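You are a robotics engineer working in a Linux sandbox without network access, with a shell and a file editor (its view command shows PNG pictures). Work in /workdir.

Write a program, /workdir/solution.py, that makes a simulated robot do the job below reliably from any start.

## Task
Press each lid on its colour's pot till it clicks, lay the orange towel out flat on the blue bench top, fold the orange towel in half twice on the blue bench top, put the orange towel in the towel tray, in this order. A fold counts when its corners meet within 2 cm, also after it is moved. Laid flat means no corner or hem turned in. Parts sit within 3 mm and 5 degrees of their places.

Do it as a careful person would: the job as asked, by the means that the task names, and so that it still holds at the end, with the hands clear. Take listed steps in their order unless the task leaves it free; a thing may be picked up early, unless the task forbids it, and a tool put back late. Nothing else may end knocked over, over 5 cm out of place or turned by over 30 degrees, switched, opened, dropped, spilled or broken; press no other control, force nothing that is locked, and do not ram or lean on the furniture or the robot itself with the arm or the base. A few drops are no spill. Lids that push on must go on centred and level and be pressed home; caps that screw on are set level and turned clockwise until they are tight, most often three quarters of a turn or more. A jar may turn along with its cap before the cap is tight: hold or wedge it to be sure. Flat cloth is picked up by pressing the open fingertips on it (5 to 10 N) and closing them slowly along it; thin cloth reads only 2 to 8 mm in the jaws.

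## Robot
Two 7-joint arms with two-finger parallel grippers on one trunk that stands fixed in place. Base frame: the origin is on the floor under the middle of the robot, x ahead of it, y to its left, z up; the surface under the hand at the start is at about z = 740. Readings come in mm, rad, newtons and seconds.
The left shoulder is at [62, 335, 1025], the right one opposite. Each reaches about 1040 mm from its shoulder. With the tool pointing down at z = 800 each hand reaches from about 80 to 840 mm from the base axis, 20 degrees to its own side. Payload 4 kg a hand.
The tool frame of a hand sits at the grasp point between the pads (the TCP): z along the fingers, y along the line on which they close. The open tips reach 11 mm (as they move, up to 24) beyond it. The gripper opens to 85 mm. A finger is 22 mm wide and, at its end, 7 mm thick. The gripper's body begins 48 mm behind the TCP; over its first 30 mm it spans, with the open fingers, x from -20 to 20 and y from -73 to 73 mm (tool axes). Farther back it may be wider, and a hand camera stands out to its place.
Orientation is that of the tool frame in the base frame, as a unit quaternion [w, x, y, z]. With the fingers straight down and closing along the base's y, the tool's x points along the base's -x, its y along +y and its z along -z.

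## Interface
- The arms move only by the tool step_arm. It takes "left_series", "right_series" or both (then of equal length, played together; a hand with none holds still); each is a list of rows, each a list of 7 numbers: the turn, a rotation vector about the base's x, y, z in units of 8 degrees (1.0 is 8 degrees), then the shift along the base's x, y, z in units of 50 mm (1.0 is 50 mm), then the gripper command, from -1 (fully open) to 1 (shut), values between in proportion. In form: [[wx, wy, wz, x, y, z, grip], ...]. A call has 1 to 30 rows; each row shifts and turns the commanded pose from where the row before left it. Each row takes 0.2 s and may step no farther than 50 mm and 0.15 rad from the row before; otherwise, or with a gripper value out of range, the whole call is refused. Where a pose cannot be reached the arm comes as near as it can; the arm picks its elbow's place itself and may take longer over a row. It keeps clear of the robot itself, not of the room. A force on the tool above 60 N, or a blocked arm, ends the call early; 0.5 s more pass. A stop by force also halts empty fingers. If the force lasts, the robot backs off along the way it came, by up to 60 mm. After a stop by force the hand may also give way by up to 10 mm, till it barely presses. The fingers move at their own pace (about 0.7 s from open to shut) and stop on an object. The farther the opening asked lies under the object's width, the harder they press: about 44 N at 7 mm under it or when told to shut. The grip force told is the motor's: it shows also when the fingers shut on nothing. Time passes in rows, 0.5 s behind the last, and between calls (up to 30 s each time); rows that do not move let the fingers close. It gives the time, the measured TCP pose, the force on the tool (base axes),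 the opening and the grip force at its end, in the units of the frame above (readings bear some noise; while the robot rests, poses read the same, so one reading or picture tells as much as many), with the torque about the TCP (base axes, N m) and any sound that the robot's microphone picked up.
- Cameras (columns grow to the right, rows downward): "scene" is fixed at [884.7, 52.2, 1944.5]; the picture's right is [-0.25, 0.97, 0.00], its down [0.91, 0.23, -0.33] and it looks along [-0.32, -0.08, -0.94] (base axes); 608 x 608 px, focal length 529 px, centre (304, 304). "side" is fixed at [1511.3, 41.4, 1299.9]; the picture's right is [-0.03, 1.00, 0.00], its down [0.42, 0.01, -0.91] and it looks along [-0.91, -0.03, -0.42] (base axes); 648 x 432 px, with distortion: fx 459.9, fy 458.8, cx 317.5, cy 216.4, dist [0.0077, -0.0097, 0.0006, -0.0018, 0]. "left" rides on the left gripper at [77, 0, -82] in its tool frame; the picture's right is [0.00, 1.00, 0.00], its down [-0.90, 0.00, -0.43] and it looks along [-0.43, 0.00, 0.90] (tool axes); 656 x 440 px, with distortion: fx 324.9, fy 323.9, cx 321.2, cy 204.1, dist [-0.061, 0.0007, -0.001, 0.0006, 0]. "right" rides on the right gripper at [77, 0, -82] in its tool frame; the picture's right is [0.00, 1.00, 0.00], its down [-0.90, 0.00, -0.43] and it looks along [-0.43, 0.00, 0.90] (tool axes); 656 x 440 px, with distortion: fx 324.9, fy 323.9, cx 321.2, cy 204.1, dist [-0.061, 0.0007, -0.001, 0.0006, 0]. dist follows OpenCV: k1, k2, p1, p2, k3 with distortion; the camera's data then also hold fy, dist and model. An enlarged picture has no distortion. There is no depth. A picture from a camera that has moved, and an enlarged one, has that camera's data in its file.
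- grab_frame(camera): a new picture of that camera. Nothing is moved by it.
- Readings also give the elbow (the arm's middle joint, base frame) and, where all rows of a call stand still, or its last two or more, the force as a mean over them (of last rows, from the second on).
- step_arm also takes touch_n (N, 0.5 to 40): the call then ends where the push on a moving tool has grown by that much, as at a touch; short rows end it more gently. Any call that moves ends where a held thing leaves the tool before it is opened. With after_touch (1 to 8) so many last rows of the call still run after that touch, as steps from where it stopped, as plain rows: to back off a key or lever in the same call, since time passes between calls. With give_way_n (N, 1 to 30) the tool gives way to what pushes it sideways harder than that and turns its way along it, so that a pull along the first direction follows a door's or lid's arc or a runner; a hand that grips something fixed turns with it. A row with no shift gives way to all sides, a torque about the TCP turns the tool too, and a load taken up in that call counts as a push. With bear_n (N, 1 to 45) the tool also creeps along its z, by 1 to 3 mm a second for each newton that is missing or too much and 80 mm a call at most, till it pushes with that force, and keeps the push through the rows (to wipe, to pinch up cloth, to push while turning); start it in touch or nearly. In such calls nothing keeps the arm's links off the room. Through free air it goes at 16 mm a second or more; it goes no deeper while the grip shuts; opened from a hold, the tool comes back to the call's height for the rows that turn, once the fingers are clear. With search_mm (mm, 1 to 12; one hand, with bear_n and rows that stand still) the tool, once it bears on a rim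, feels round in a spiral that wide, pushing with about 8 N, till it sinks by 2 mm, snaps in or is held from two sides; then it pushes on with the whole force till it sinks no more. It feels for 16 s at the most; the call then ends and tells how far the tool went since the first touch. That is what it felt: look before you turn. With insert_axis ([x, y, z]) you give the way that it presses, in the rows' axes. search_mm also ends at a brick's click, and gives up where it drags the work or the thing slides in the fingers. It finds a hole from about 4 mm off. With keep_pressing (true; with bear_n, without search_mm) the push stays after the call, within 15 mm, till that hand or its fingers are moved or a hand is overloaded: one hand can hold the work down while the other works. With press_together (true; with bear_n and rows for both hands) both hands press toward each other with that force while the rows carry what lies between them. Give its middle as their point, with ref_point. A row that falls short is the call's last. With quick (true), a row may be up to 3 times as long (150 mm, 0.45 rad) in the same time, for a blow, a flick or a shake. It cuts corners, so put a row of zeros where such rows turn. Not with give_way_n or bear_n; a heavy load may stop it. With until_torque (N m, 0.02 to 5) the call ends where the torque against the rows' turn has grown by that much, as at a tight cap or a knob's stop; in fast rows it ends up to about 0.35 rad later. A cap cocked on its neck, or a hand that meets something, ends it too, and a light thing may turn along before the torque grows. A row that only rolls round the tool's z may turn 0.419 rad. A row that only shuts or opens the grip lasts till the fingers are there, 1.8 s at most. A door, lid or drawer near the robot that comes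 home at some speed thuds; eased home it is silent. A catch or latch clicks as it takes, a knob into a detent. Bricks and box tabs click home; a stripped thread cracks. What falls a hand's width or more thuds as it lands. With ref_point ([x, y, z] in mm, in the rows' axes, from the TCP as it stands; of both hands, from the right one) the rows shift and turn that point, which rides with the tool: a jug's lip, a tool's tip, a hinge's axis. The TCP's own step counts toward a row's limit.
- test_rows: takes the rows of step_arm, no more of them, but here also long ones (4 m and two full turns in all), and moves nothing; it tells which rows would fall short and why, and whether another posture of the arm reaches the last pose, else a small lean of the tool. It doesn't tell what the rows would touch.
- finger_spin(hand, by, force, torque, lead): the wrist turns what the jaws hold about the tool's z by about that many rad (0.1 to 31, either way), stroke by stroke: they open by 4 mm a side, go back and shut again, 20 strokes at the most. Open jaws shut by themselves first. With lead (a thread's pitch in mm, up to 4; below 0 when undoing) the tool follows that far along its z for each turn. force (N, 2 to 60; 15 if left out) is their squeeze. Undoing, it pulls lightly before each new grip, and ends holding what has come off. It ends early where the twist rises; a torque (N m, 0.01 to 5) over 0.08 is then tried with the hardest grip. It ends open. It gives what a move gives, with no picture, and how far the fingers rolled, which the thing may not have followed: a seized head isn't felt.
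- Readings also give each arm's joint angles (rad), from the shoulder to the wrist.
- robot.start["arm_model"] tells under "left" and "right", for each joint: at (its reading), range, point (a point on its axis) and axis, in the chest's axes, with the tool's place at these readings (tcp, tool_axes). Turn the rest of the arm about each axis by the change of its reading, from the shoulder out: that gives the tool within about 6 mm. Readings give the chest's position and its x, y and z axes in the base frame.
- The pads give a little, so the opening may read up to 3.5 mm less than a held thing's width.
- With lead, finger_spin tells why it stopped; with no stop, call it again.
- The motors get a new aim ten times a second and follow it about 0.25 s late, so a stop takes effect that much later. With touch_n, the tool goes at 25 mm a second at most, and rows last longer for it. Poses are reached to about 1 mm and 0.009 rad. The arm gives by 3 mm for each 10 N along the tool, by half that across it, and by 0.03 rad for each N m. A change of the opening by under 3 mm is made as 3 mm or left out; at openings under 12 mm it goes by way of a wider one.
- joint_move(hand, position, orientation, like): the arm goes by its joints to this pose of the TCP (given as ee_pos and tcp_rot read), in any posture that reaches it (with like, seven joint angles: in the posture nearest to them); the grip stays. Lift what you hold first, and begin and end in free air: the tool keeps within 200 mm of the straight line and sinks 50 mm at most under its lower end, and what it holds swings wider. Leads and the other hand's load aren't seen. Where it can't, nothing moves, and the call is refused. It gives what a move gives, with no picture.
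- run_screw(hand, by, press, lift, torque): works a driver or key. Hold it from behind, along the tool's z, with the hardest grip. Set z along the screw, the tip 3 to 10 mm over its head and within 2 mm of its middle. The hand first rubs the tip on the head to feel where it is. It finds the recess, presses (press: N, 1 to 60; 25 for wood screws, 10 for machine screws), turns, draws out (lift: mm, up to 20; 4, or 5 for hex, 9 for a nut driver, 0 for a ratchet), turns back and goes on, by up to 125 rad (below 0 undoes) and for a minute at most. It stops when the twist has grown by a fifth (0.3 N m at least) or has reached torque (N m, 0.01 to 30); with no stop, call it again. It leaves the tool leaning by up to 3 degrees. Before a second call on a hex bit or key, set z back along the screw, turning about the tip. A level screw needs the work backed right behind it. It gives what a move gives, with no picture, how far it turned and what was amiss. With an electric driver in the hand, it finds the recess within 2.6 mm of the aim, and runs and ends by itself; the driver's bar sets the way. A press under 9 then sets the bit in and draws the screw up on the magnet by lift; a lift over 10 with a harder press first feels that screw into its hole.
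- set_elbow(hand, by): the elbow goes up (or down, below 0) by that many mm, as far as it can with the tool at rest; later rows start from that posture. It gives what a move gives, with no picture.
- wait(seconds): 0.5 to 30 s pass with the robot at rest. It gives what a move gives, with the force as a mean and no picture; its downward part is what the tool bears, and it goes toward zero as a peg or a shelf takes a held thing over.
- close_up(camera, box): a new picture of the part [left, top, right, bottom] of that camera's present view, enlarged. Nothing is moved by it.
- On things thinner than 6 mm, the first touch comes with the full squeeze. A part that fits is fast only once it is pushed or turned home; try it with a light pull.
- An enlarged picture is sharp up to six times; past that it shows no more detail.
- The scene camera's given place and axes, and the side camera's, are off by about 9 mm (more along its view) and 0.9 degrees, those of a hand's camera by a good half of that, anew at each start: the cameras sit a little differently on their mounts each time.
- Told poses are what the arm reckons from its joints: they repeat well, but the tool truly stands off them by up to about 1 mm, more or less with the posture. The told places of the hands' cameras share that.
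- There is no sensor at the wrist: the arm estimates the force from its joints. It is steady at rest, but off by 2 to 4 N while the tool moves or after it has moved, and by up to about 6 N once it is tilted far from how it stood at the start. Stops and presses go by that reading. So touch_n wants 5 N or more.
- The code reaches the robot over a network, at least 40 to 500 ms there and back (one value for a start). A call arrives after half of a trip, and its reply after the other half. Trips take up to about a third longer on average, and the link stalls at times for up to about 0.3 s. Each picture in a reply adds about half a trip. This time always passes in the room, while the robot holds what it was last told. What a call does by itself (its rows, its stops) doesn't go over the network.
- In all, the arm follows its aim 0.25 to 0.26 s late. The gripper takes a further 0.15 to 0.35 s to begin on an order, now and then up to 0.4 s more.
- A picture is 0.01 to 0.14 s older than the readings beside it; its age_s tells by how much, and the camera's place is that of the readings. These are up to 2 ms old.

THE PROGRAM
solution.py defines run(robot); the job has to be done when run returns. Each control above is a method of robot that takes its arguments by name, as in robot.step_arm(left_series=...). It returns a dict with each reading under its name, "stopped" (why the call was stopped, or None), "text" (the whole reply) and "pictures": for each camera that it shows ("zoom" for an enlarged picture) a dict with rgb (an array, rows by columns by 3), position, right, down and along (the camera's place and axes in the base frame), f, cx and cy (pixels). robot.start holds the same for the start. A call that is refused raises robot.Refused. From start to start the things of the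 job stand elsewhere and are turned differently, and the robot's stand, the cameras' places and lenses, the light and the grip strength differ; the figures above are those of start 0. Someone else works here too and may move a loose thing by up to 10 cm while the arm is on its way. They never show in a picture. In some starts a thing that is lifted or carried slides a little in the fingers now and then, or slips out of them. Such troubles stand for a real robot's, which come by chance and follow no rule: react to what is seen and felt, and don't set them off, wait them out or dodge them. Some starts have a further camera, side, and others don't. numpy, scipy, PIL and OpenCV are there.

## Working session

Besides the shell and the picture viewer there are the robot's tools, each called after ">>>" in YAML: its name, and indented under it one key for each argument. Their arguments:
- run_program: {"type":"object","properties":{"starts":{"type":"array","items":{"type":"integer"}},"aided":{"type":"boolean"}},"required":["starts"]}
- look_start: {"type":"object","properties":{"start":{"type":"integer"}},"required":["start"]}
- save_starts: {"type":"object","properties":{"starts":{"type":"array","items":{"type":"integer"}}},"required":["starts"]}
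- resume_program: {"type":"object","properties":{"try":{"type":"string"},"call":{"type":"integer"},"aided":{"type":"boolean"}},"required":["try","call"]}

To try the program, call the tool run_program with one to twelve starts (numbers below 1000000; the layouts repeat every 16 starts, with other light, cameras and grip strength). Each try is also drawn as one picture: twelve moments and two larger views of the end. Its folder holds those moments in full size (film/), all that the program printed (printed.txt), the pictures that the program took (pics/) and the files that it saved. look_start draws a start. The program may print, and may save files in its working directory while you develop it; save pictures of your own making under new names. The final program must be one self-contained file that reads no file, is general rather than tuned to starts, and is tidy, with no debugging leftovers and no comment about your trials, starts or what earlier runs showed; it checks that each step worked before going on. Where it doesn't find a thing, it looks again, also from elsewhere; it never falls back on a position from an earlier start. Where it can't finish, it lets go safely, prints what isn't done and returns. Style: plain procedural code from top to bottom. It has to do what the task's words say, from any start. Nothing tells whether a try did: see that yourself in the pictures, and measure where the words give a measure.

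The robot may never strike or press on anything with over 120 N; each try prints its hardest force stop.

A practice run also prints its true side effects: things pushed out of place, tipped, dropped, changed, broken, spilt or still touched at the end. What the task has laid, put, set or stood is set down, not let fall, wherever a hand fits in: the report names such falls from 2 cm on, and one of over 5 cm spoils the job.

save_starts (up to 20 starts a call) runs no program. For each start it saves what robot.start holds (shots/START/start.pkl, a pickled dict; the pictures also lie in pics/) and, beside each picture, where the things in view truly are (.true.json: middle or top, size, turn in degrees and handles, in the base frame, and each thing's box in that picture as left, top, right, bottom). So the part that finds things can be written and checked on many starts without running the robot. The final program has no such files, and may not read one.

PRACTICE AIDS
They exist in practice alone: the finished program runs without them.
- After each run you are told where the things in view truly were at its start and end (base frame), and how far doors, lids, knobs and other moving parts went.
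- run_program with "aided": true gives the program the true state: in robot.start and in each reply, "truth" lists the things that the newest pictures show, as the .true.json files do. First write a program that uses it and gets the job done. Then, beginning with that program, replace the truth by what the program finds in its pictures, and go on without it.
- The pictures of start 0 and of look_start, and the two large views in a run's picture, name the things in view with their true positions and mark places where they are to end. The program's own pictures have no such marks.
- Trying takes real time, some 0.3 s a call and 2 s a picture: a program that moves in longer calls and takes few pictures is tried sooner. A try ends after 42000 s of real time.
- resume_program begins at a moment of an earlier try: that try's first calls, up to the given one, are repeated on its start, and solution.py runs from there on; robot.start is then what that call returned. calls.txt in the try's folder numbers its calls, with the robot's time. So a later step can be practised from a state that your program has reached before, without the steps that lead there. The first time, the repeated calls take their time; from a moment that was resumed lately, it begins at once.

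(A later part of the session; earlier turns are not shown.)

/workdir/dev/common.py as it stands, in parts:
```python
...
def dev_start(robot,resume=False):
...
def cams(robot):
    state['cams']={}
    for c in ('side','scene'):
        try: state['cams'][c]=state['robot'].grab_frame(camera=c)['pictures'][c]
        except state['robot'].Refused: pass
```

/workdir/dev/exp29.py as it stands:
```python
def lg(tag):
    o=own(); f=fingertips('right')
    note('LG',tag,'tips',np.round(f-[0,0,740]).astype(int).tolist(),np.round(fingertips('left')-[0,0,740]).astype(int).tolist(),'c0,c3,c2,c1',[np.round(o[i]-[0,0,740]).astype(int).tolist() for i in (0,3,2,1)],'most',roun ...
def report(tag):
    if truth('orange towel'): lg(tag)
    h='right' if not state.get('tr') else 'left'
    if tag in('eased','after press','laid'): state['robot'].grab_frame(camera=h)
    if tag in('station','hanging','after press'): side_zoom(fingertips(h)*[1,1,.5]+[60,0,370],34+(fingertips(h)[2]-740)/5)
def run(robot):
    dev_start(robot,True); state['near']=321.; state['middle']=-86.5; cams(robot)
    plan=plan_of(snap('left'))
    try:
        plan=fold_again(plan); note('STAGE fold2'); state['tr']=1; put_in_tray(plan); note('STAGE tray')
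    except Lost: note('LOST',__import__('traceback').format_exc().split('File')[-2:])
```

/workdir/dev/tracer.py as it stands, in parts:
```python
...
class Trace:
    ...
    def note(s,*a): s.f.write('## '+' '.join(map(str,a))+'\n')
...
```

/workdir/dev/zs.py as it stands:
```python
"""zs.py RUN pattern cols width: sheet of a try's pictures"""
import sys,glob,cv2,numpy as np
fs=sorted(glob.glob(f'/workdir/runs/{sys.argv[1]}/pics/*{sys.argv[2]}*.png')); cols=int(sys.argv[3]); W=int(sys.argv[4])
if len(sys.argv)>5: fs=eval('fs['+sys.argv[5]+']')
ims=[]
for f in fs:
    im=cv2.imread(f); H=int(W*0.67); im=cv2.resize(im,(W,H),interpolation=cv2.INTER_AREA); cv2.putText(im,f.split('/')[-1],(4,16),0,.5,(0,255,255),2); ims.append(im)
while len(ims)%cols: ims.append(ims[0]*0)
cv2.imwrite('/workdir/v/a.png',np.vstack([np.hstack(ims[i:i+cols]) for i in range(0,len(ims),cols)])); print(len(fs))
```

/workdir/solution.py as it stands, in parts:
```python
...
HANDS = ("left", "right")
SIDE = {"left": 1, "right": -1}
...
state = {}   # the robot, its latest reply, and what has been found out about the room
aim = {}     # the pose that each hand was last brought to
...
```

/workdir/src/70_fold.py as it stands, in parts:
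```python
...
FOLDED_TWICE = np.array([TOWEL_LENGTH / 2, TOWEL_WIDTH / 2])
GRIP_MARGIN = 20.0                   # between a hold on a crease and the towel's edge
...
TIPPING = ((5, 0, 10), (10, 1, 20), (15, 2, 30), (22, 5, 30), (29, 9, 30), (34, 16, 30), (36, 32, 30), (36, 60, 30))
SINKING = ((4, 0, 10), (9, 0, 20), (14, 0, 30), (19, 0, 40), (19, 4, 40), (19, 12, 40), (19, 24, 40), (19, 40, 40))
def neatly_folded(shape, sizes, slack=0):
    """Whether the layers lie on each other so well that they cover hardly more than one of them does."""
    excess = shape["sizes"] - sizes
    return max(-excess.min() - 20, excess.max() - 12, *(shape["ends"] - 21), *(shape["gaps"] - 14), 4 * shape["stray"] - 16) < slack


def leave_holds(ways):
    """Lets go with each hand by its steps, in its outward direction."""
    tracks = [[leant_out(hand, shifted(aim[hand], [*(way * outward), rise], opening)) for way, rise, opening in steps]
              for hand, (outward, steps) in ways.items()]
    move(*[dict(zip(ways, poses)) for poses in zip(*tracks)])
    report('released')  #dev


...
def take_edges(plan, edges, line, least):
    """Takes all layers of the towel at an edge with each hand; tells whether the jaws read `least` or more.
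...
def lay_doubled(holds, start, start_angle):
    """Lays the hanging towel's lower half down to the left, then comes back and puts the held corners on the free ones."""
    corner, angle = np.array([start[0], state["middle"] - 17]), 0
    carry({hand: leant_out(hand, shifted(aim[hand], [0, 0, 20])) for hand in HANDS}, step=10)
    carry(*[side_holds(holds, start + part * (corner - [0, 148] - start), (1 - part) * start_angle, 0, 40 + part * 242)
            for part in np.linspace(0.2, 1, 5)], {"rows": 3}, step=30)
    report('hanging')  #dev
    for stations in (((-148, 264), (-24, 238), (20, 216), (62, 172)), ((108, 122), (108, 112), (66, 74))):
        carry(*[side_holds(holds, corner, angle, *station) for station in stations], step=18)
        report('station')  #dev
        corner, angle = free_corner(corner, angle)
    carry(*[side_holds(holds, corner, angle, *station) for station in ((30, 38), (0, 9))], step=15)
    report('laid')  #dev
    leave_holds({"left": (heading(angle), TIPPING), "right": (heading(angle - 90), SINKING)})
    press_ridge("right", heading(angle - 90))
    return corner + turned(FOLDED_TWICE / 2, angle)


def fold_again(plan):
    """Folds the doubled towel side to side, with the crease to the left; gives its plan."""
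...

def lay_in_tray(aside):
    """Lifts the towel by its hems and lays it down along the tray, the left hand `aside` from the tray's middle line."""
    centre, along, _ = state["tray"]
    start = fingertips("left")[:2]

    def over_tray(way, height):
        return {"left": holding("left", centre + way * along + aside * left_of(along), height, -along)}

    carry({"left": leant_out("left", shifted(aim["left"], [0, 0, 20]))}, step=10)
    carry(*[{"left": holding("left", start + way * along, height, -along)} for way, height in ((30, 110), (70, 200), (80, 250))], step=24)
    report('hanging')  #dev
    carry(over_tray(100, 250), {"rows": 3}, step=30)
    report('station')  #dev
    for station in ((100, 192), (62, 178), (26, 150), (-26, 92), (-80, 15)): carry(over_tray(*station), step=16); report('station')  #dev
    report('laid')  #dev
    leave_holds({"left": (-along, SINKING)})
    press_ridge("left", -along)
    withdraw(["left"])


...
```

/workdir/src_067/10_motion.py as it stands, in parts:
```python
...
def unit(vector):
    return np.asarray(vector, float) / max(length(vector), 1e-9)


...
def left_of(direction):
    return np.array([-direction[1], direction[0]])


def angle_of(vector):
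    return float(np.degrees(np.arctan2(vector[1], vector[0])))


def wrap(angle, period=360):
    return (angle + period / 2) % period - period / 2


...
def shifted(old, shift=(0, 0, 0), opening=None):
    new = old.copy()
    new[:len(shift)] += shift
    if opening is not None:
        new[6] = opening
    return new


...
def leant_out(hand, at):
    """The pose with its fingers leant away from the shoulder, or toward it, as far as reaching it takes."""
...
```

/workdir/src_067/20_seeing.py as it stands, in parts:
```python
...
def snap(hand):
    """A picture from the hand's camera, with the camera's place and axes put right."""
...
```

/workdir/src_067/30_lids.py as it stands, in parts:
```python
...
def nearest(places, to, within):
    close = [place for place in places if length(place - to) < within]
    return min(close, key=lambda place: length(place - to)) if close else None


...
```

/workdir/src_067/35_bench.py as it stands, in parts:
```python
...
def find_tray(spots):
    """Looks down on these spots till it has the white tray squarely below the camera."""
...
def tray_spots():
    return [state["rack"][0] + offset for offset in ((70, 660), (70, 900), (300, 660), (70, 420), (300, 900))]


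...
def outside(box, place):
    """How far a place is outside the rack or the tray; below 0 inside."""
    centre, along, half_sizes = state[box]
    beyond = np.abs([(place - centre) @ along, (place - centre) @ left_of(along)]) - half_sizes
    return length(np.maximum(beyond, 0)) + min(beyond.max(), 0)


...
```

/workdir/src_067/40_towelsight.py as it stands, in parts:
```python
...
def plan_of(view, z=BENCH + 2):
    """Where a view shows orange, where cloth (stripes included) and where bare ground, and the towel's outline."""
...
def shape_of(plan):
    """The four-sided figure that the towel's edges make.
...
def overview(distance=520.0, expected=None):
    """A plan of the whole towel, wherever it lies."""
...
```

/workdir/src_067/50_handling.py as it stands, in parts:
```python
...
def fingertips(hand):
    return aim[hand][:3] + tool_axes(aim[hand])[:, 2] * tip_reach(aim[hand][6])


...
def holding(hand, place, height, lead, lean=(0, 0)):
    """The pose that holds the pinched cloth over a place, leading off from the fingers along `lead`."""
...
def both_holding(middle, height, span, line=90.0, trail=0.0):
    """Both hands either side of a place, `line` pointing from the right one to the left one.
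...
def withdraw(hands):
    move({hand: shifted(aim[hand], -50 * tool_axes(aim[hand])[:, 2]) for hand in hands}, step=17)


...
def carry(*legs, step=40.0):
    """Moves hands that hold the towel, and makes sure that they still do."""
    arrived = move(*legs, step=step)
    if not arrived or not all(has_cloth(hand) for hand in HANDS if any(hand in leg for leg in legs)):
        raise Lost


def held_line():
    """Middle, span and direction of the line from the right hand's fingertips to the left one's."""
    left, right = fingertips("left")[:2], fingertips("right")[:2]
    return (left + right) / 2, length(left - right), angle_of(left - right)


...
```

View /workdir/v/a.png

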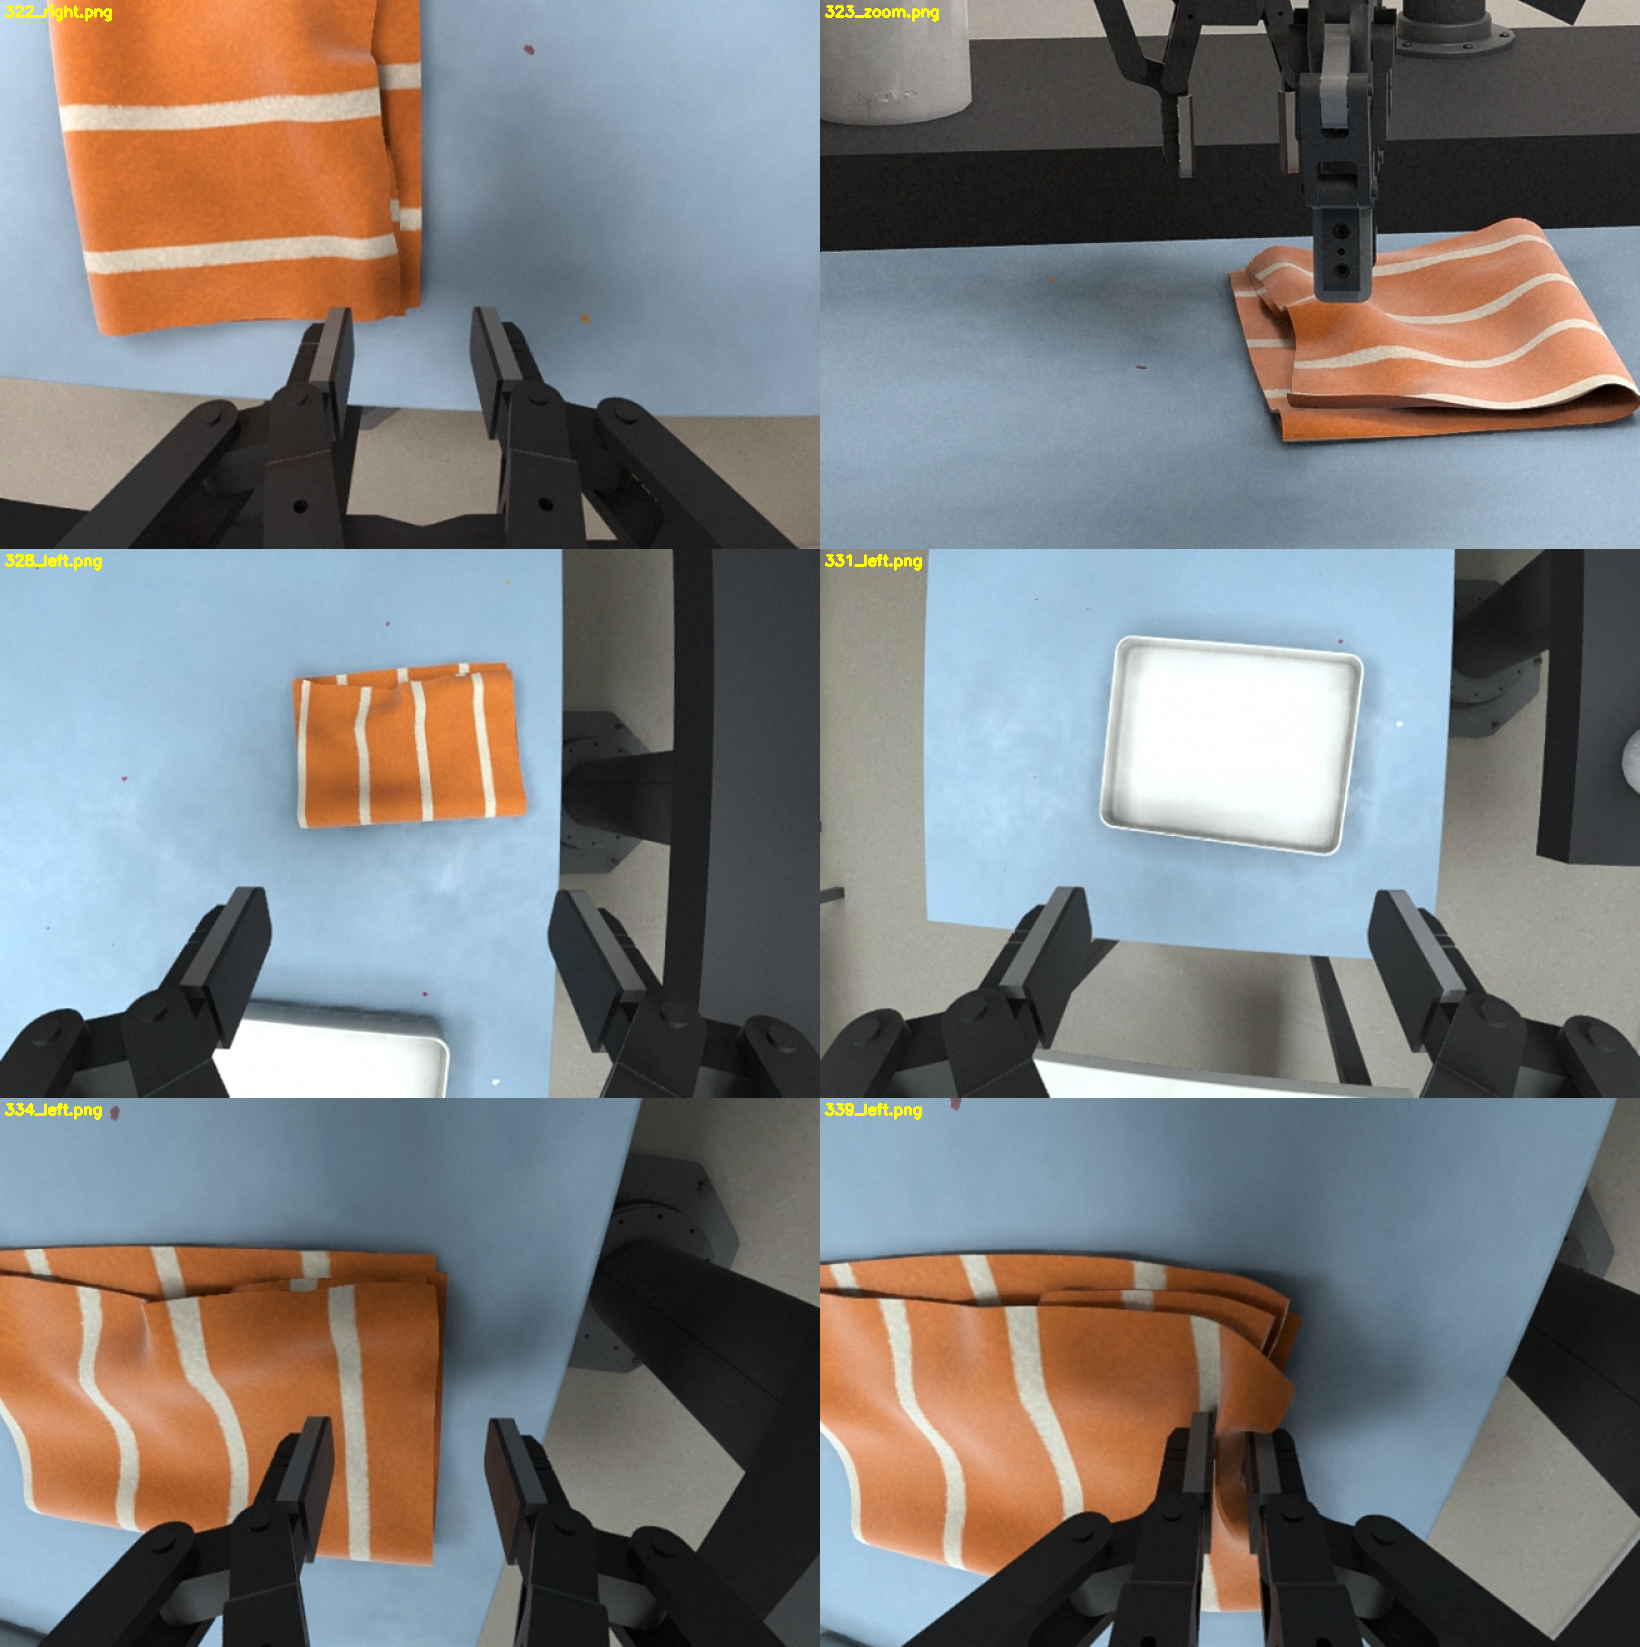

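```bash
cd /workdir; for r in 064 065 066; do echo == $r; grep "## " runs/${r}_start105/trace.txt | cut -c1-215 | tail -17; done; grep -n "def under_roll\|def put_in_tray" -A34 src_064/70_fold.py | head -90
```

```text
== 064
## LG shut tips [363, -66, 10] [549, -77, 8] c0,c3,c2,c1 [[374, 64, 16], [371, 69, 16], [371, 80, 3], [371, 76, 1]] most 21 top 20.0 [(4.0, 32.1), (0.0, 26.3)] Fx 0.8
## pinched right [364. -55.] w 0.0 g 26.2 lean 40 twist -180
## pinched left [549. -77.] w 3.6 g 31.6 lean 0 twist 0
## LG eased tips [363, -66, 24] [549, -77, 21] c0,c3,c2,c1 [[374, 63, 16], [372, 69, 16], [371, 80, 3], [371, 76, 1]] most 22 top 34.0 [(3.6, 31.6), (0.0, 26.2)] Fx 1.0
## LG overview tips [392, -556, 249] [465, 68, 285] c0,c3,c2,c1 [[374, 63, 16], [372, 69, 16], [371, 80, 3], [371, 76, 1]] most 22 top 18.0 [(85.3, 0.1), (85.3, 0.0)] Fx -1.7
## shape [467.  -7.] -7 [213.  147.3] [6.6 4.1] [5.3 1.  2.5 2.9] 1.6
## undisturbed [np.float64(0.971), np.float64(1.0)]
## roll [367.5 -57.8] [366.  -71.1]
## LG down tips [369, -51, 24] [552, -79, 7] c0,c3,c2,c1 [[374, 63, 16], [372, 69, 16], [371, 80, 3], [371, 76, 1]] most 22 top 18.0 [(43.9, 0.0), (44.3, 0.0)] Fx 1.3
## LG shut tips [366, -68, 10] [553, -79, 7] c0,c3,c2,c1 [[374, 63, 16], [371, 69, 16], [371, 80, 3], [371, 76, 1]] most 22 top 18.0 [(5.0, 5.7), (0.0, 24.9)] Fx 0.4
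## slack [('left', 5.0, 5.2)]
## pinched right [367. -58.] w 0.0 g 24.6 lean 40 twist -180
## pinched left [552. -79.] w 4.0 g 27.1 lean 0 twist 0
## LG eased tips [367, -68, 23] [553, -79, 22] c0,c3,c2,c1 [[374, 63, 16], [372, 68, 16], [371, 80, 3], [371, 75, 1]] most 22 top 31.0 [(4.0, 27.1), (0.0, 24.6)] Fx 1.4
## LG overview tips [391, -555, 248] [468, 67, 285] c0,c3,c2,c1 [[369, 62, 16], [367, 68, 17], [365, 79, 3], [365, 75, 1]] most 22 top 18.0 [(85.3, 0.1), (85.0, 0.0)] Fx 0.8
## LOST
## LG end tips [391, -555, 248] [468, 67, 285] c0,c3,c2,c1 [[369, 62, 16], [367, 68, 17], [365, 79, 3], [365, 75, 1]] most 22 top 18.0 [(85.3, 0.1), (85.0, 0.0)] Fx 0.8
== 065
## shape [464. -88.] -90 [292.1 208. ] [3.4 0.4] [1.5 0.2 3.  6.5] 1.3
## undisturbed [np.float64(1.0), np.float64(0.975)]
## LG down tips [376, -214, 1] [568, -212, 5] c0,c3,c2,c1 [[364, -238, 1], [362, -230, 3], [361, 62, 3], [362, 56, 1]] most 300 top 12.0 [(35.3, 0.1), (76.0, 0.2)] Fx -0.4 leans [0. 2.] [ -7. -19.]
## LG shut tips [375, -176, 2] [551, -211, 5] c0,c3,c2,c1 [[366, -178, 2], [363, -179, 8], [363, 54, 3], [364, 51, 1]] most 233 top 32.0 [(7.2, 21.7), (5.8, 6.4)] Fx -1.6 leans [0. 8.] [-11. -19.]
## slack [('left', 2.2, 4.2), ('right', 5.8, 5.9)]
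## pinched left [ 550. -209.] w 1.4 g 32.0 lean 21 twist -80
## pinched right [ 375. -176.] w 4.7 g 20.4 lean 8 twist -180
## LG eased tips [374, -175, 12] [548, -210, 12] c0,c3,c2,c1 [[365, -177, 12], [362, -178, 17], [364, 57, 3], [365, 53, 1]] most 235 top 42.0 [(1.4, 32.0), (4.7, 20.4)] Fx -1.1 leans [0. 8.] [-11. -18.]
## LG overview tips [392, -555, 248] [463, -11, 315] c0,c3,c2,c1 [[361, -198, 1], [360, -198, 3], [364, 57, 3], [365, 54, 1]] most 255 top 27.0 [(85.3, 0.1), (85.3, 0.0)] Fx -2.0 leans [0. 0.] [ -0. -23.]
## shape [464. -87.] 88 [278.4 210.6] [46.   1.4] [ 3.2  1.7 18.9  2.2] 3.3
## LOST
== 066
## LG released tips [373, 68, 54] [579, 30, 70] c0,c3,c2,c1 [[382, 79, 11], [385, 94, 19], [385, 96, 3], [385, 92, 1]] most 19 top 29.0 [(30.2, 0.1), (43.9, 0.0)] Fx 0.3 leans [12.  2.] [-0.  0.]
## LG overview tips [391, -554, 249] [464, 61, 284] c0,c3,c2,c1 [[382, 79, 11], [385, 94, 19], [385, 96, 3], [385, 92, 1]] most 19 top 29.0 [(85.3, 0.3), (85.3, 0.1)] Fx -0.9 leans [ 0. -0.] [ -0. -23.]
## STAGE fold2
## tray [592. 329.] -5 [300. 240.]
## shape [470.   3.] -13 [212.8 141.2] [10.  18.7] [2.6 5.1 4.4 3.5] 1.7
## undisturbed [np.float64(1.0), np.float64(1.0)]
## LG down tips [362, -45, 4] [545, -78, 3] c0,c3,c2,c1 [[381, 79, 11], [385, 94, 19], [385, 96, 3], [385, 92, 1]] most 19 top 29.0 [(39.6, 0.0), (39.6, 0.1)] Fx 1.5 leans [7. 5.] [1. 7.]
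## LG shut tips [368, -26, 4] [550, -59, 2] c0,c3,c2,c1 [[377, 82, 13], [384, 99, 19], [386, 103, 3], [386, 99, 1]] most 25 top 24.0 [(6.8, 9.7), (3.6, 16.9)] Fx -0.4 leans [12. 23.] [2. 8.]
## pinched left [550. -58.] w 4.0 g 32.4 lean 8 twist 0
## pinched right [367. -26.] w 3.6 g 31.6 lean 25 twist 180
## LG eased tips [367, -27, 14] [550, -57, 11] c0,c3,c2,c1 [[375, 82, 13], [382, 99, 19], [384, 104, 3], [384, 99, 1]] most 26 top 31.0 [(4.0, 32.4), (3.6, 31.6)] Fx 1.0 leans [11. 22.] [2. 8.]
## LG hanging tips [506, 421, 193] [691, 406, 187] c0,c3,c2,c1 [[484, 453, 97], [503, 453, 72], [495, 418, 59], [501, 411, 52]] most 64 top 210.0 [(4.0, 31.6), (3.2, 31.9)] Fx 1.5 leans [18. 31.] [-0. -0.]
## LG laid tips [495, 269, 26] [679, 254, 23] c0,c3,c2,c1 [[478, 367, 19], [495, 388, 25], [496, 397, 7], [504, 400, 5]] most 44 top 43.0 [(4.0, 31.3), (3.2, 31.9)] Fx 0.5 leans [11.  1.] [ 0. -0.]
## LG released tips [493, 261, 82] [678, 246, 79] c0,c3,c2,c1 [[478, 365, 19], [494, 385, 25], [495, 395, 7], [503, 398, 5]] most 44 top 25.0 [(29.9, 0.1), (30.2, 0.1)] Fx -0.6 leans [11.  1.] [-0. -0.]
## LG overview tips [392, -555, 249] [592, 404, 285] c0,c3,c2,c1 [[478, 365, 19], [494, 385, 25], [495, 395, 7], [503, 398, 5]] most 44 top 25.0 [(85.3, 0.1), (85.0, 0.1)] Fx -0.8 leans [0. 0.] [  0. -23.]
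## shape [590. 314.] -4 [221.1 149. ] [9.4 8. ] [ 3.4 18.   2.6  0.5] 3.7
## LOST
151:def put_in_tray(plan):
152-    """Takes the folded towel by its last crease into the tray, and checks that it lies there as neatly."""
153-    find_tray([state["tray"][0]] + tray_spots())
154-    centre, along, _ = state["tray"]
155-    for count in range(4):
156-        shape = shape_of(plan)
157-        if not neatly_folded(shape, FOLDED_TWICE, 8 if count else 0):
158-            break
159-        line = shape["along"]
160-        if grip_crease(plan, shape["centre"] - shape["sizes"] / 2 @ [line, left_of(line)], line):
161-            lay_folded(short_path(centre - 68 * left_of(along), -left_of(along), 0, 4), angle_of(along), 35, 50)
162-            leave_crease(-left_of(along), SINKING)
163-            move({hand: leant_out(hand, shifted(aim[hand], -110 * tool_axes(aim[hand])[:, 2])) for hand in HANDS})
164-            shape = shape_of(overview(400, centre))
165-            if neatly_folded(shape, FOLDED_TWICE, 2) and max(outside("tray", corner) for corner in shape["corners"]) < 0:
166-                return
167-            break
168-        plan = overview(400, shape["centre"])
169-    raise Lost
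170-
171-
172-def see_to_towel():
173-    """Spreads, folds and puts away the towel, beginning again wherever a step has gone wrong."""
174-    find_free_strip()
175-    state["deadline"] = state["reply"]["time"] + TOWEL_TIME
176-    for attempt in range(5):
177-        plan = spread_towel(stacked=attempt > 0)
178-        note('STAGE flat')  #dev
179-        try:
180-            plan = fold_across(plan)
181-            note('STAGE fold1')  #dev
182-            plan = fold_again(plan)
183-            note('STAGE fold2')  #dev
184-            put_in_tray(plan)
185-            note('STAGE tray')  #dev
```

```bash
cd /workdir; python3 - <<'EOF'
p='src/70_fold.py'; s=open(p).read()
a=s.index('def lay_in_tray'); b=s.index('def see_to_towel')
new='''def lay_in_tray(inward):
    """Lifts the towel by its last crease, from which it leads off `inward`, and lays it down across the tray."""
    centre, along, _ = state["tray"]
    start, across = fingertips("left")[:2], left_of(along)

    def over_tray(way, height):
        return {"left": holding("left", centre + way * across - 8 * along, height, -across)}

    carry({"left": leant_out("left", shifted(aim["left"], [0, 0, 20]))}, step=10)
    carry(*[{"left": holding("left", start + way * inward, height, inward)} for way, height in ((25, 85), (55, 140), (60, 190))], step=22)
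    report('hanging')  #dev
    carry(over_tray(-78, 190), {"rows": 3}, step=30)
    report('station')  #dev
    for station in ((-78, 130), (-45, 120), (-10, 92), (22, 55), (48, 12)): carry(over_tray(*station), step=16); report('station')  #dev
    report('laid')  #dev
    leave_holds({"left": (across, TIPPING)})


def put_in_tray(plan):
    """Takes the folded towel by its last crease into the tray, and checks that it lies there as neatly."""
    find_tray([state["tray"][0]] + tray_spots())
    for count in range(4):
        shape = shape_of(plan)
        if not neatly_folded(shape, FOLDED_TWICE, 8 if count else 0):
            break
        along, inward = shape["along"], -left_of(shape["along"])
        near, far = (nearest(shape["corners"], shape["centre"] + way * along - 70 * inward, 200) for way in (-100, 100))
        edge = (near + far) / 2 - 8 * along
        if take_edges(plan, {"left": (edge, inward, 27, angle_of(along) + 180, 5, 8)}, -inward, {"left": 3.0}):
            lay_in_tray(inward)
            shape = shape_of(overview(400, state["tray"][0]))
            if neatly_folded(shape, FOLDED_TWICE, 2) and max(outside("tray", corner) for corner in shape["corners"]) < 0:
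                return
            break
        plan = overview(400, shape["centre"])
    raise Lost


'''
s=s[:a]+new+s[b:]
s=s.replace("((108, 122), (108, 112), (66, 74))","((106, 124), (104, 114), (64, 74))")
open(p,'w').write(s)
EOF
cat > dev/exp30.py <<'EOF'
def run(robot):
    dev_start(robot,True); state['near']=321.; state['middle']=-86.5; cams(robot)
    plan=plan_of(snap('left'))
    try:
        plan=fold_again(plan); note('STAGE fold2'); state['tr']=1; put_in_tray(plan); note('STAGE tray')
    except Lost: note('LOST',__import__('traceback').format_exc().split('File')[-2:])
    plan=plan_of(snap('left')); shape=shape_of(plan); along=shape['along']; across=left_of(along)
    loose,creased=(nearest(shape['corners'],shape['centre']+100*along+way*across,200) for way in (-70,70))
    edge=loose+65*unit(creased-loose)
    if take_edges(plan,{'left':(edge,-along,25,angle_of(along)+90,5,8)},along,{'left':1.0}):
        start=fingertips('left')[:2]; H=lambda w,h:{'left':holding('left',start+w*along,h,-along)}
        carry({'left':shifted(aim['left'],[0,0,20])},step=10)
        carry(H(-40,120),H(-90,200),H(-110,250),H(-195,250),{'rows':3},step=24); report('hanging')
        carry(H(-195,196),H(-155,184),H(-115,152),step=16); report('station')
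        carry(H(-55,92),H(4,12),step=16); report('laid')
        leave_holds({'left':(along,SINKING)}); shape_of(overview(400,state['tray'][0]))
EOF
python3 - <<'EOF'
s=open('/workdir/dev/exp29.py').read(); open('/workdir/dev/lg.py','w').write(s[:s.index('def run')])
EOF
python3 build.py dev/common.py dev/lg.py dev/exp30.py
```

```text
1709 lines
```

>>> resume_program:
  try: "038_start105"
  call: 248
  aided: true

```text
start 105: the program ran to its end; ended at 523 s after 74 calls; force stops 0; side effects: none; picture: runs/069_start105/film.png
truly, at the start (base frame, mm): red pot lid middle [569.0, -550.0, 746.0], turned 15.0 degrees; yellow pot lid middle [754.0, -382.0, 746.0], turned 174.0 degrees; green pot lid middle [707.0, -514.0, 746.0], turned -136.0 degrees; purple pot lid middle [472.0, -515.0, 746.0], turned 153.0 degrees; orange towel middle [623.0, -16.0, 758.0], its own corners [[634.0, -37.0, 741.0], [691.0, -107.0, 758.0], [699.0, -28.0, 741.0], [551.0, 97.0, 741.0]], 29% lying open; blue bench top top [680.0, -100.0, 740.0], turned -90.0 degrees; tray top [592.0, 329.0, 744.0], turned -95.0 degrees
truly, at the end (base frame, mm): red pot lid middle [406.0, -400.0, 783.0], turned 26.0 degrees; yellow pot lid middle [482.0, -400.0, 783.0], turned 169.0 degrees; green pot lid middle [558.0, -400.0, 783.0], turned -128.0 degrees; purple pot lid middle [634.0, -400.0, 783.0], turned 171.0 degrees; orange towel middle [597.0, 331.0, 757.0], its own corners [[511.0, 282.0, 745.0], [508.0, 297.0, 745.0], [508.0, 314.0, 745.0], [509.0, 282.0, 747.0]], 22% lying open; blue bench top top [680.0, -100.0, 740.0], turned -90.0 degrees; tray top [592.0, 329.0, 744.0], turned -95.0 degrees; towel tray middle [592.0, 329.0, 757.0], turned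 -95.0 degrees
```

```bash
cd /workdir; grep "## " runs/069_start105/trace.txt | cut -c1-230; python3 dev/zs.py 069_start105 "" 6 320 "6:"
```

```text
## shape [464. -88.] -90 [292.1 208. ] [3.4 0.4] [1.5 0.2 3.  6.5] 1.3
## undisturbed [np.float64(1.0), np.float64(0.982)]
## LG down tips [375, -227, 1] [565, -212, 4] c0,c3,c2,c1 [[364, -237, 1], [363, -230, 3], [361, 62, 3], [362, 56, 1]] most 299 top 12.0 [(38.5, 0.0), (47.9, 0.1)] Fx -0.3 leans [0. 3.] [ -6. -15.]
## LG shut tips [375, -204, 2] [548, -212, 4] c0,c3,c2,c1 [[366, -207, 1], [364, -208, 5], [362, 56, 3], [362, 52, 1]] most 264 top 21.0 [(4.0, 6.1), (7.2, 24.0)] Fx -1.6 leans [0. 8.] [ -6. -15.]
## pinched right [ 375. -204.] w 7.2 g 24.7 lean 8 twist 180
## pinched left [ 547. -208.] w 2.5 g 31.8 lean 16 twist -80
## LG eased tips [374, -204, 12] [546, -210, 11] c0,c3,c2,c1 [[365, -207, 11], [363, -208, 15], [362, 57, 3], [363, 53, 1]] most 265 top 27.0 [(2.5, 31.8), (7.2, 24.7)] Fx 0.2 leans [-0.  8.] [ -7. -15.]
## LG hanging tips [375, -220, 286] [545, -226, 262] c0,c3,c2,c1 [[366, -222, 282], [362, -223, 285], [367, -215, 23], [369, -228, 21]] most 264 top 305.0 [(2.5, 31.5), (7.2, 24.3)] Fx 1.9 leans [24. -1.] [ 11. -14.]
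## LG station tips [374, -10, 175] [546, -15, 149] c0,c3,c2,c1 [[364, -12, 173], [361, -12, 177], [371, -133, 1], [376, -139, 2]] most 217 top 191.0 [(2.5, 32.2), (7.2, 25.0)] Fx -0.3 leans [12. -0.] [ 0. -0.]
## corner [ 533. -128.] 95.9 [0.08 0.21 0.25 0.   0.21 0.  ]
## corner [ 374. -139.] 4.2 [0.22 0.31 0.58 0.   0.   0.  ]
## LG station tips [381, -44, 76] [553, -37, 59] c0,c3,c2,c1 [[372, -47, 74], [369, -47, 78], [371, -133, 1], [376, -139, 2]] most 120 top 92.0 [(2.5, 31.8), (7.2, 24.8)] Fx 0.8 leans [12.  0.] [ 0. -0.]
## corner [ 373. -140.] 3.6 [0.17 0.28 0.56 0.   0.   0.  ]
## LG laid tips [385, -108, 11] [556, -102, 10] c0,c3,c2,c1 [[376, -111, 9], [373, -111, 13], [368, -136, 1], [373, -142, 2]] most 33 top 31.0 [(2.5, 30.7), (7.2, 24.0)] Fx -0.6 leans [12.  0.] [-0. -0.]
## LG released tips [386, -126, 53] [592, -99, 69] c0,c3,c2,c1 [[375, -126, 4], [373, -125, 6], [368, -138, 1], [373, -144, 3]] most 19 top 21.0 [(30.2, 0.0), (40.3, 0.1)] Fx -0.9 leans [12.  0.] [-0. -0.]
## LG before press tips [386, -126, 53] [592, -99, 69] c0,c3,c2,c1 [[375, -126, 4], [373, -125, 6], [368, -138, 1], [373, -144, 3]] most 19 top 21.0 [(30.2, 0.0), (40.3, 0.1)] Fx -0.9 leans [12.  0.] [-0. -0.]
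## LG pressed tips [387, -140, 9] [592, -99, 69] c0,c3,c2,c1 [[376, -132, 4], [373, -135, 6], [368, -138, 1], [374, -144, 2]] most 12 top 21.0 [(30.2, 0.1), (40.7, 0.0)] Fx -0.9 leans [12.  0.] [-0. -0.]
## LG after press tips [387, -141, 53] [592, -99, 69] c0,c3,c2,c1 [[376, -132, 4], [373, -132, 5], [368, -138, 1], [373, -144, 2]] most 13 top 21.0 [(30.2, 0.0), (40.7, 0.0)] Fx -1.4 leans [12.  0.] [-0. -0.]
## LG overview tips [392, -553, 249] [475, 13, 285] c0,c3,c2,c1 [[376, -132, 4], [373, -132, 5], [368, -138, 1], [373, -144, 2]] most 13 top 21.0 [(85.3, 0.1), (85.3, 0.2)] Fx 0.0 leans [-0.  0.] [ -0. -23.]
## STAGE fold2
## tray [592. 329.] -5 [301. 240.]
## shape [469. -64.] 3 [206.7 147.6] [17.6  2.8] [2.2 0.3 5.  0.8] 1.5
## undisturbed [np.float64(0.963)]
## LG down tips [392, -553, 249] [458, 3, 2] c0,c3,c2,c1 [[376, -132, 4], [373, -131, 5], [368, -138, 1], [373, -144, 2]] most 13 top 21.0 [(43.2, 0.1), (85.3, 0.0)] Fx -0.2 leans [-0.  0.] [ 0. -6.]
## LG shut tips [392, -553, 249] [462, -18, 3] c0,c3,c2,c1 [[377, -130, 5], [374, -128, 6], [367, -140, 1], [372, -146, 2]] most 19 top 30.0 [(5.8, 4.2), (85.3, 0.0)] Fx -0.1 leans [-0.  0.] [ 1. -8.]
## slack [('left', 5.8, 2.9)]
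## pinched left [460. -18.] w 4.3 g 20.2 lean 8 twist 90
## LG eased tips [392, -553, 249] [460, -18, 14] c0,c3,c2,c1 [[377, -131, 5], [375, -129, 6], [367, -141, 1], [372, -147, 2]] most 19 top 38.0 [(4.3, 20.2), (85.3, 0.1)] Fx -0.1 leans [-0.  0.] [ 1. -8.]
## LG hanging tips [392, -553, 249] [463, -79, 190] c0,c3,c2,c1 [[384, -78, 75], [381, -83, 82], [383, -59, 48], [388, -62, 47]] most 42 top 214.0 [(4.3, 20.3), (85.3, 0.1)] Fx -0.1 leans [-0.  0.] [-0.  0.]
## LG station tips [392, -553, 249] [579, 252, 189] c0,c3,c2,c1 [[503, 264, 73], [499, 259, 81], [507, 293, 47], [511, 289, 47]] most 49 top 214.0 [(4.3, 19.7), (85.3, 0.1)] Fx 0.4 leans [-0.  0.] [ 0. -0.]
## LG station tips [392, -553, 249] [579, 252, 130] c0,c3,c2,c1 [[502, 256, 14], [498, 250, 21], [502, 295, 5], [508, 284, 5]] most 48 top 154.0 [(4.3, 20.2), (85.3, 0.0)] Fx 0.4 leans [-0.  0.] [ 0. -0.]
## LG station tips [392, -553, 249] [580, 285, 119] c0,c3,c2,c1 [[507, 286, 5], [503, 282, 9], [507, 313, 5], [511, 291, 5]] most 32 top 143.0 [(4.3, 20.0), (85.3, 0.0)] Fx 0.5 leans [-0.  0.] [-0.  0.]
## LG station tips [392, -553, 249] [583, 319, 92] c0,c3,c2,c1 [[507, 286, 5], [503, 279, 5], [509, 314, 5], [509, 293, 5]] most 36 top 116.0 [(4.3, 20.0), (85.3, 0.1)] Fx 0.5 leans [-0.  0.] [-0. -0.]
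## LG station tips [392, -553, 249] [586, 351, 55] c0,c3,c2,c1 [[505, 284, 5], [503, 278, 5], [509, 314, 5], [509, 296, 5]] most 36 top 79.0 [(4.3, 20.0), (85.3, 0.1)] Fx 0.3 leans [-0.  0.] [ 0. -0.]
## LG station tips [392, -553, 249] [589, 377, 13] c0,c3,c2,c1 [[512, 282, 5], [511, 282, 6], [508, 314, 5], [508, 297, 6]] most 32 top 52.0 [(4.3, 20.5), (85.3, 0.0)] Fx 0.6 leans [-0.  0.] [-0.  0.]
## LG laid tips [392, -553, 249] [589, 377, 13] c0,c3,c2,c1 [[512, 282, 5], [511, 282, 6], [508, 314, 5], [508, 297, 6]] most 32 top 52.0 [(4.3, 20.5), (85.3, 0.0)] Fx 0.6 leans [-0.  0.] [-0.  0.]
## LG released tips [392, -553, 249] [593, 413, 73] c0,c3,c2,c1 [[511, 282, 5], [509, 282, 7], [508, 314, 5], [508, 297, 5]] most 32 top 53.0 [(30.2, 0.1), (85.3, 0.1)] Fx 0.5 leans [-0.  0.] [-0.  0.]
## LG overview tips [392, -553, 249] [592, 403, 285] c0,c3,c2,c1 [[511, 282, 5], [509, 282, 7], [508, 314, 5], [508, 297, 5]] most 32 top 53.0 [(85.3, 0.0), (85.3, 0.1)] Fx 0.9 leans [-0.  0.] [  0. -23.]
## shape [598. 327.] -12 [186.4 150.5] [41.6 49.3] [11.4 21.8  0.3 28.3] 9.2
## LOST [' "solution.py", line 1698, in run\n    plan=fold_again(plan); note(\'STAGE fold2\'); state[\'tr\']=1; put_in_tray(plan); note(\'STAGE tray\')\n                                                               ~~~~~~~~~~~^^^
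## shape [597. 327.] -12 [186.6 150.4] [41.3 50.7] [11.6 21.8  1.1 28.4] 9.2
## undisturbed [np.float64(0.822)]
24
```

View /workdir/v/a.png

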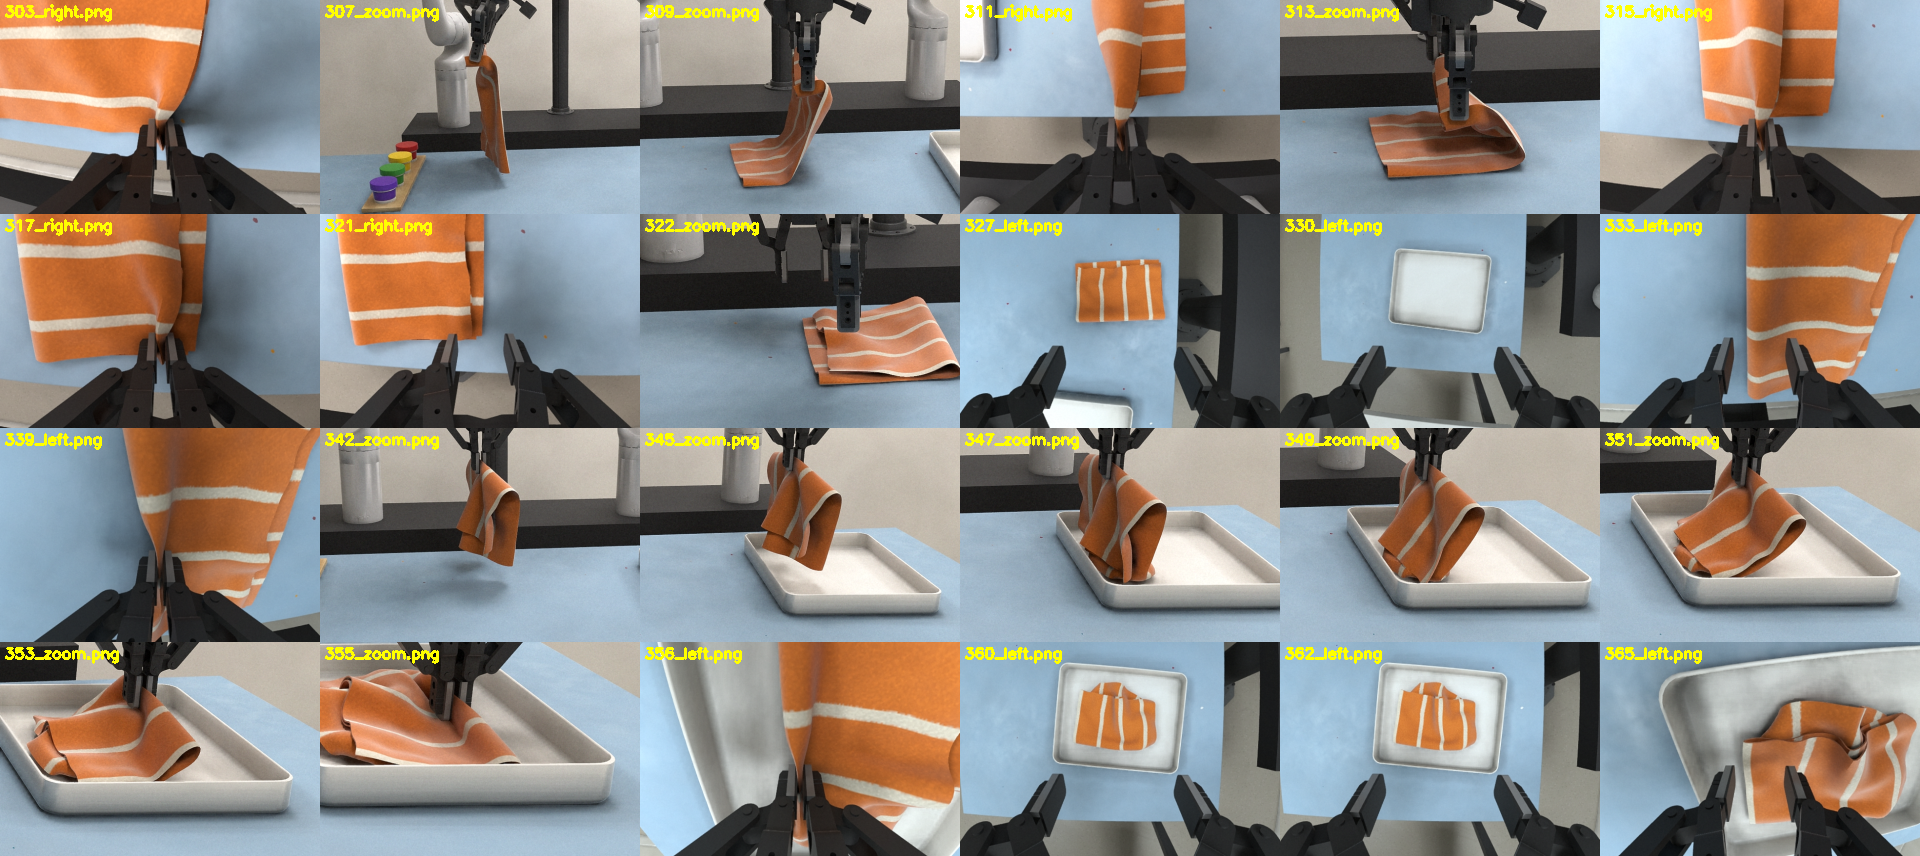

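```bash
cd /workdir; python3 - <<'EOF'
p='src/70_fold.py'; s=open(p).read()
a=s.index('def lay_in_tray'); b=s.index('def see_to_towel')
new='''def lay_in_tray(angle):
    """Lifts the towel, which lies at that angle, by its last crease and trails it in over the tray's rim."""
    centre, along, _ = state["tray"]
    start, span, line = held_line()
    across, aligned = left_of(along), line + wrap(angle_of(along) - angle)
    carry({hand: leant_out(hand, shifted(aim[hand], [0, 0, 20])) for hand in HANDS}, step=10)
    carry(both_holding(start, 90, span, line), both_holding(start, 150, span, line), step=20)
    report('hanging')  #dev
    for way, height in ((-175, 142), (-100, 132), (-40, 100), (10, 55), (40, 12)): carry(both_holding(centre + way * across, height, span, aligned), step=16); report('station')  #dev
    report('laid')  #dev
    leave_holds(dict.fromkeys(HANDS, (across, TIPPING)))
    withdraw(HANDS)


def put_in_tray(plan):
    """Takes the folded towel by its last crease into the tray, and checks that it lies there as neatly."""
    find_tray([state["tray"][0]] + tray_spots())
    for count in range(4):
        shape = shape_of(plan)
        if not neatly_folded(shape, FOLDED_TWICE, 8 if count else 0):
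            break
        near, far = (nearest(shape["corners"], shape["centre"] + way * shape["along"] + 70 * left_of(shape["along"]), 200)
                     for way in (-100, 100))
        line = unit(far - near)
        edges = {hand: (end - SIDE[hand] * GRIP_MARGIN * line, -left_of(line), 27, angle_of(line) + 180, 5, 8)
                 for hand, end in (("left", far), ("right", near))}
        if take_edges(plan, edges, line, dict.fromkeys(HANDS, 3.0)):
            lay_in_tray(angle_of(shape["along"]))
            shape = shape_of(overview(400, state["tray"][0]))
            if neatly_folded(shape, FOLDED_TWICE, 2) and max(outside("tray", corner) for corner in shape["corners"]) < 0:
                return
            break
        plan = overview(400, shape["centre"])
    raise Lost


'''
s=s[:a]+new+s[b:]
s=s.replace("(62, 172)), ((106, 124), (104, 114), (64, 74))","(62, 172)), ((94, 134), (92, 126), (56, 82))").replace("((30, 38), (0, 9))","((26, 42), (-4, 9))")
open(p,'w').write(s)
EOF
sed -i 's/if take_edges(plan,{/if take_edges(None,{/' dev/exp30.py
python3 build.py dev/common.py dev/lg.py dev/exp30.py
```

```text
1707 lines
```

>>> resume_program:
  try: "038_start105"
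  call: 248
  aided: true

```text
start 105: the program ran to its end; ended at 555 s after 93 calls; force stops 0; side effects: none; picture: runs/070_start105/film.png
truly, at the start (base frame, mm): red pot lid middle [569.0, -550.0, 746.0], turned 15.0 degrees; yellow pot lid middle [754.0, -382.0, 746.0], turned 174.0 degrees; green pot lid middle [707.0, -514.0, 746.0], turned -136.0 degrees; purple pot lid middle [472.0, -515.0, 746.0], turned 153.0 degrees; orange towel middle [623.0, -16.0, 758.0], its own corners [[634.0, -37.0, 741.0], [691.0, -107.0, 758.0], [699.0, -28.0, 741.0], [551.0, 97.0, 741.0]], 29% lying open; blue bench top top [680.0, -100.0, 740.0], turned -90.0 degrees; tray top [592.0, 329.0, 744.0], turned -95.0 degrees
truly, at the end (base frame, mm): red pot lid middle [406.0, -400.0, 783.0], turned 26.0 degrees; yellow pot lid middle [482.0, -400.0, 783.0], turned 169.0 degrees; green pot lid middle [558.0, -400.0, 783.0], turned -128.0 degrees; purple pot lid middle [634.0, -400.0, 783.0], turned 171.0 degrees; orange towel middle [596.0, 300.0, 757.0], its own corners [[551.0, 216.0, 765.0], [572.0, 214.0, 775.0], [492.0, 270.0, 747.0], [517.0, 269.0, 757.0]], 24% lying open; blue bench top top [680.0, -100.0, 740.0], turned -90.0 degrees; tray top [592.0, 329.0, 744.0], turned -95.0 degrees; towel tray middle [592.0, 329.0, 757.0], turned -95.0 degrees
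```

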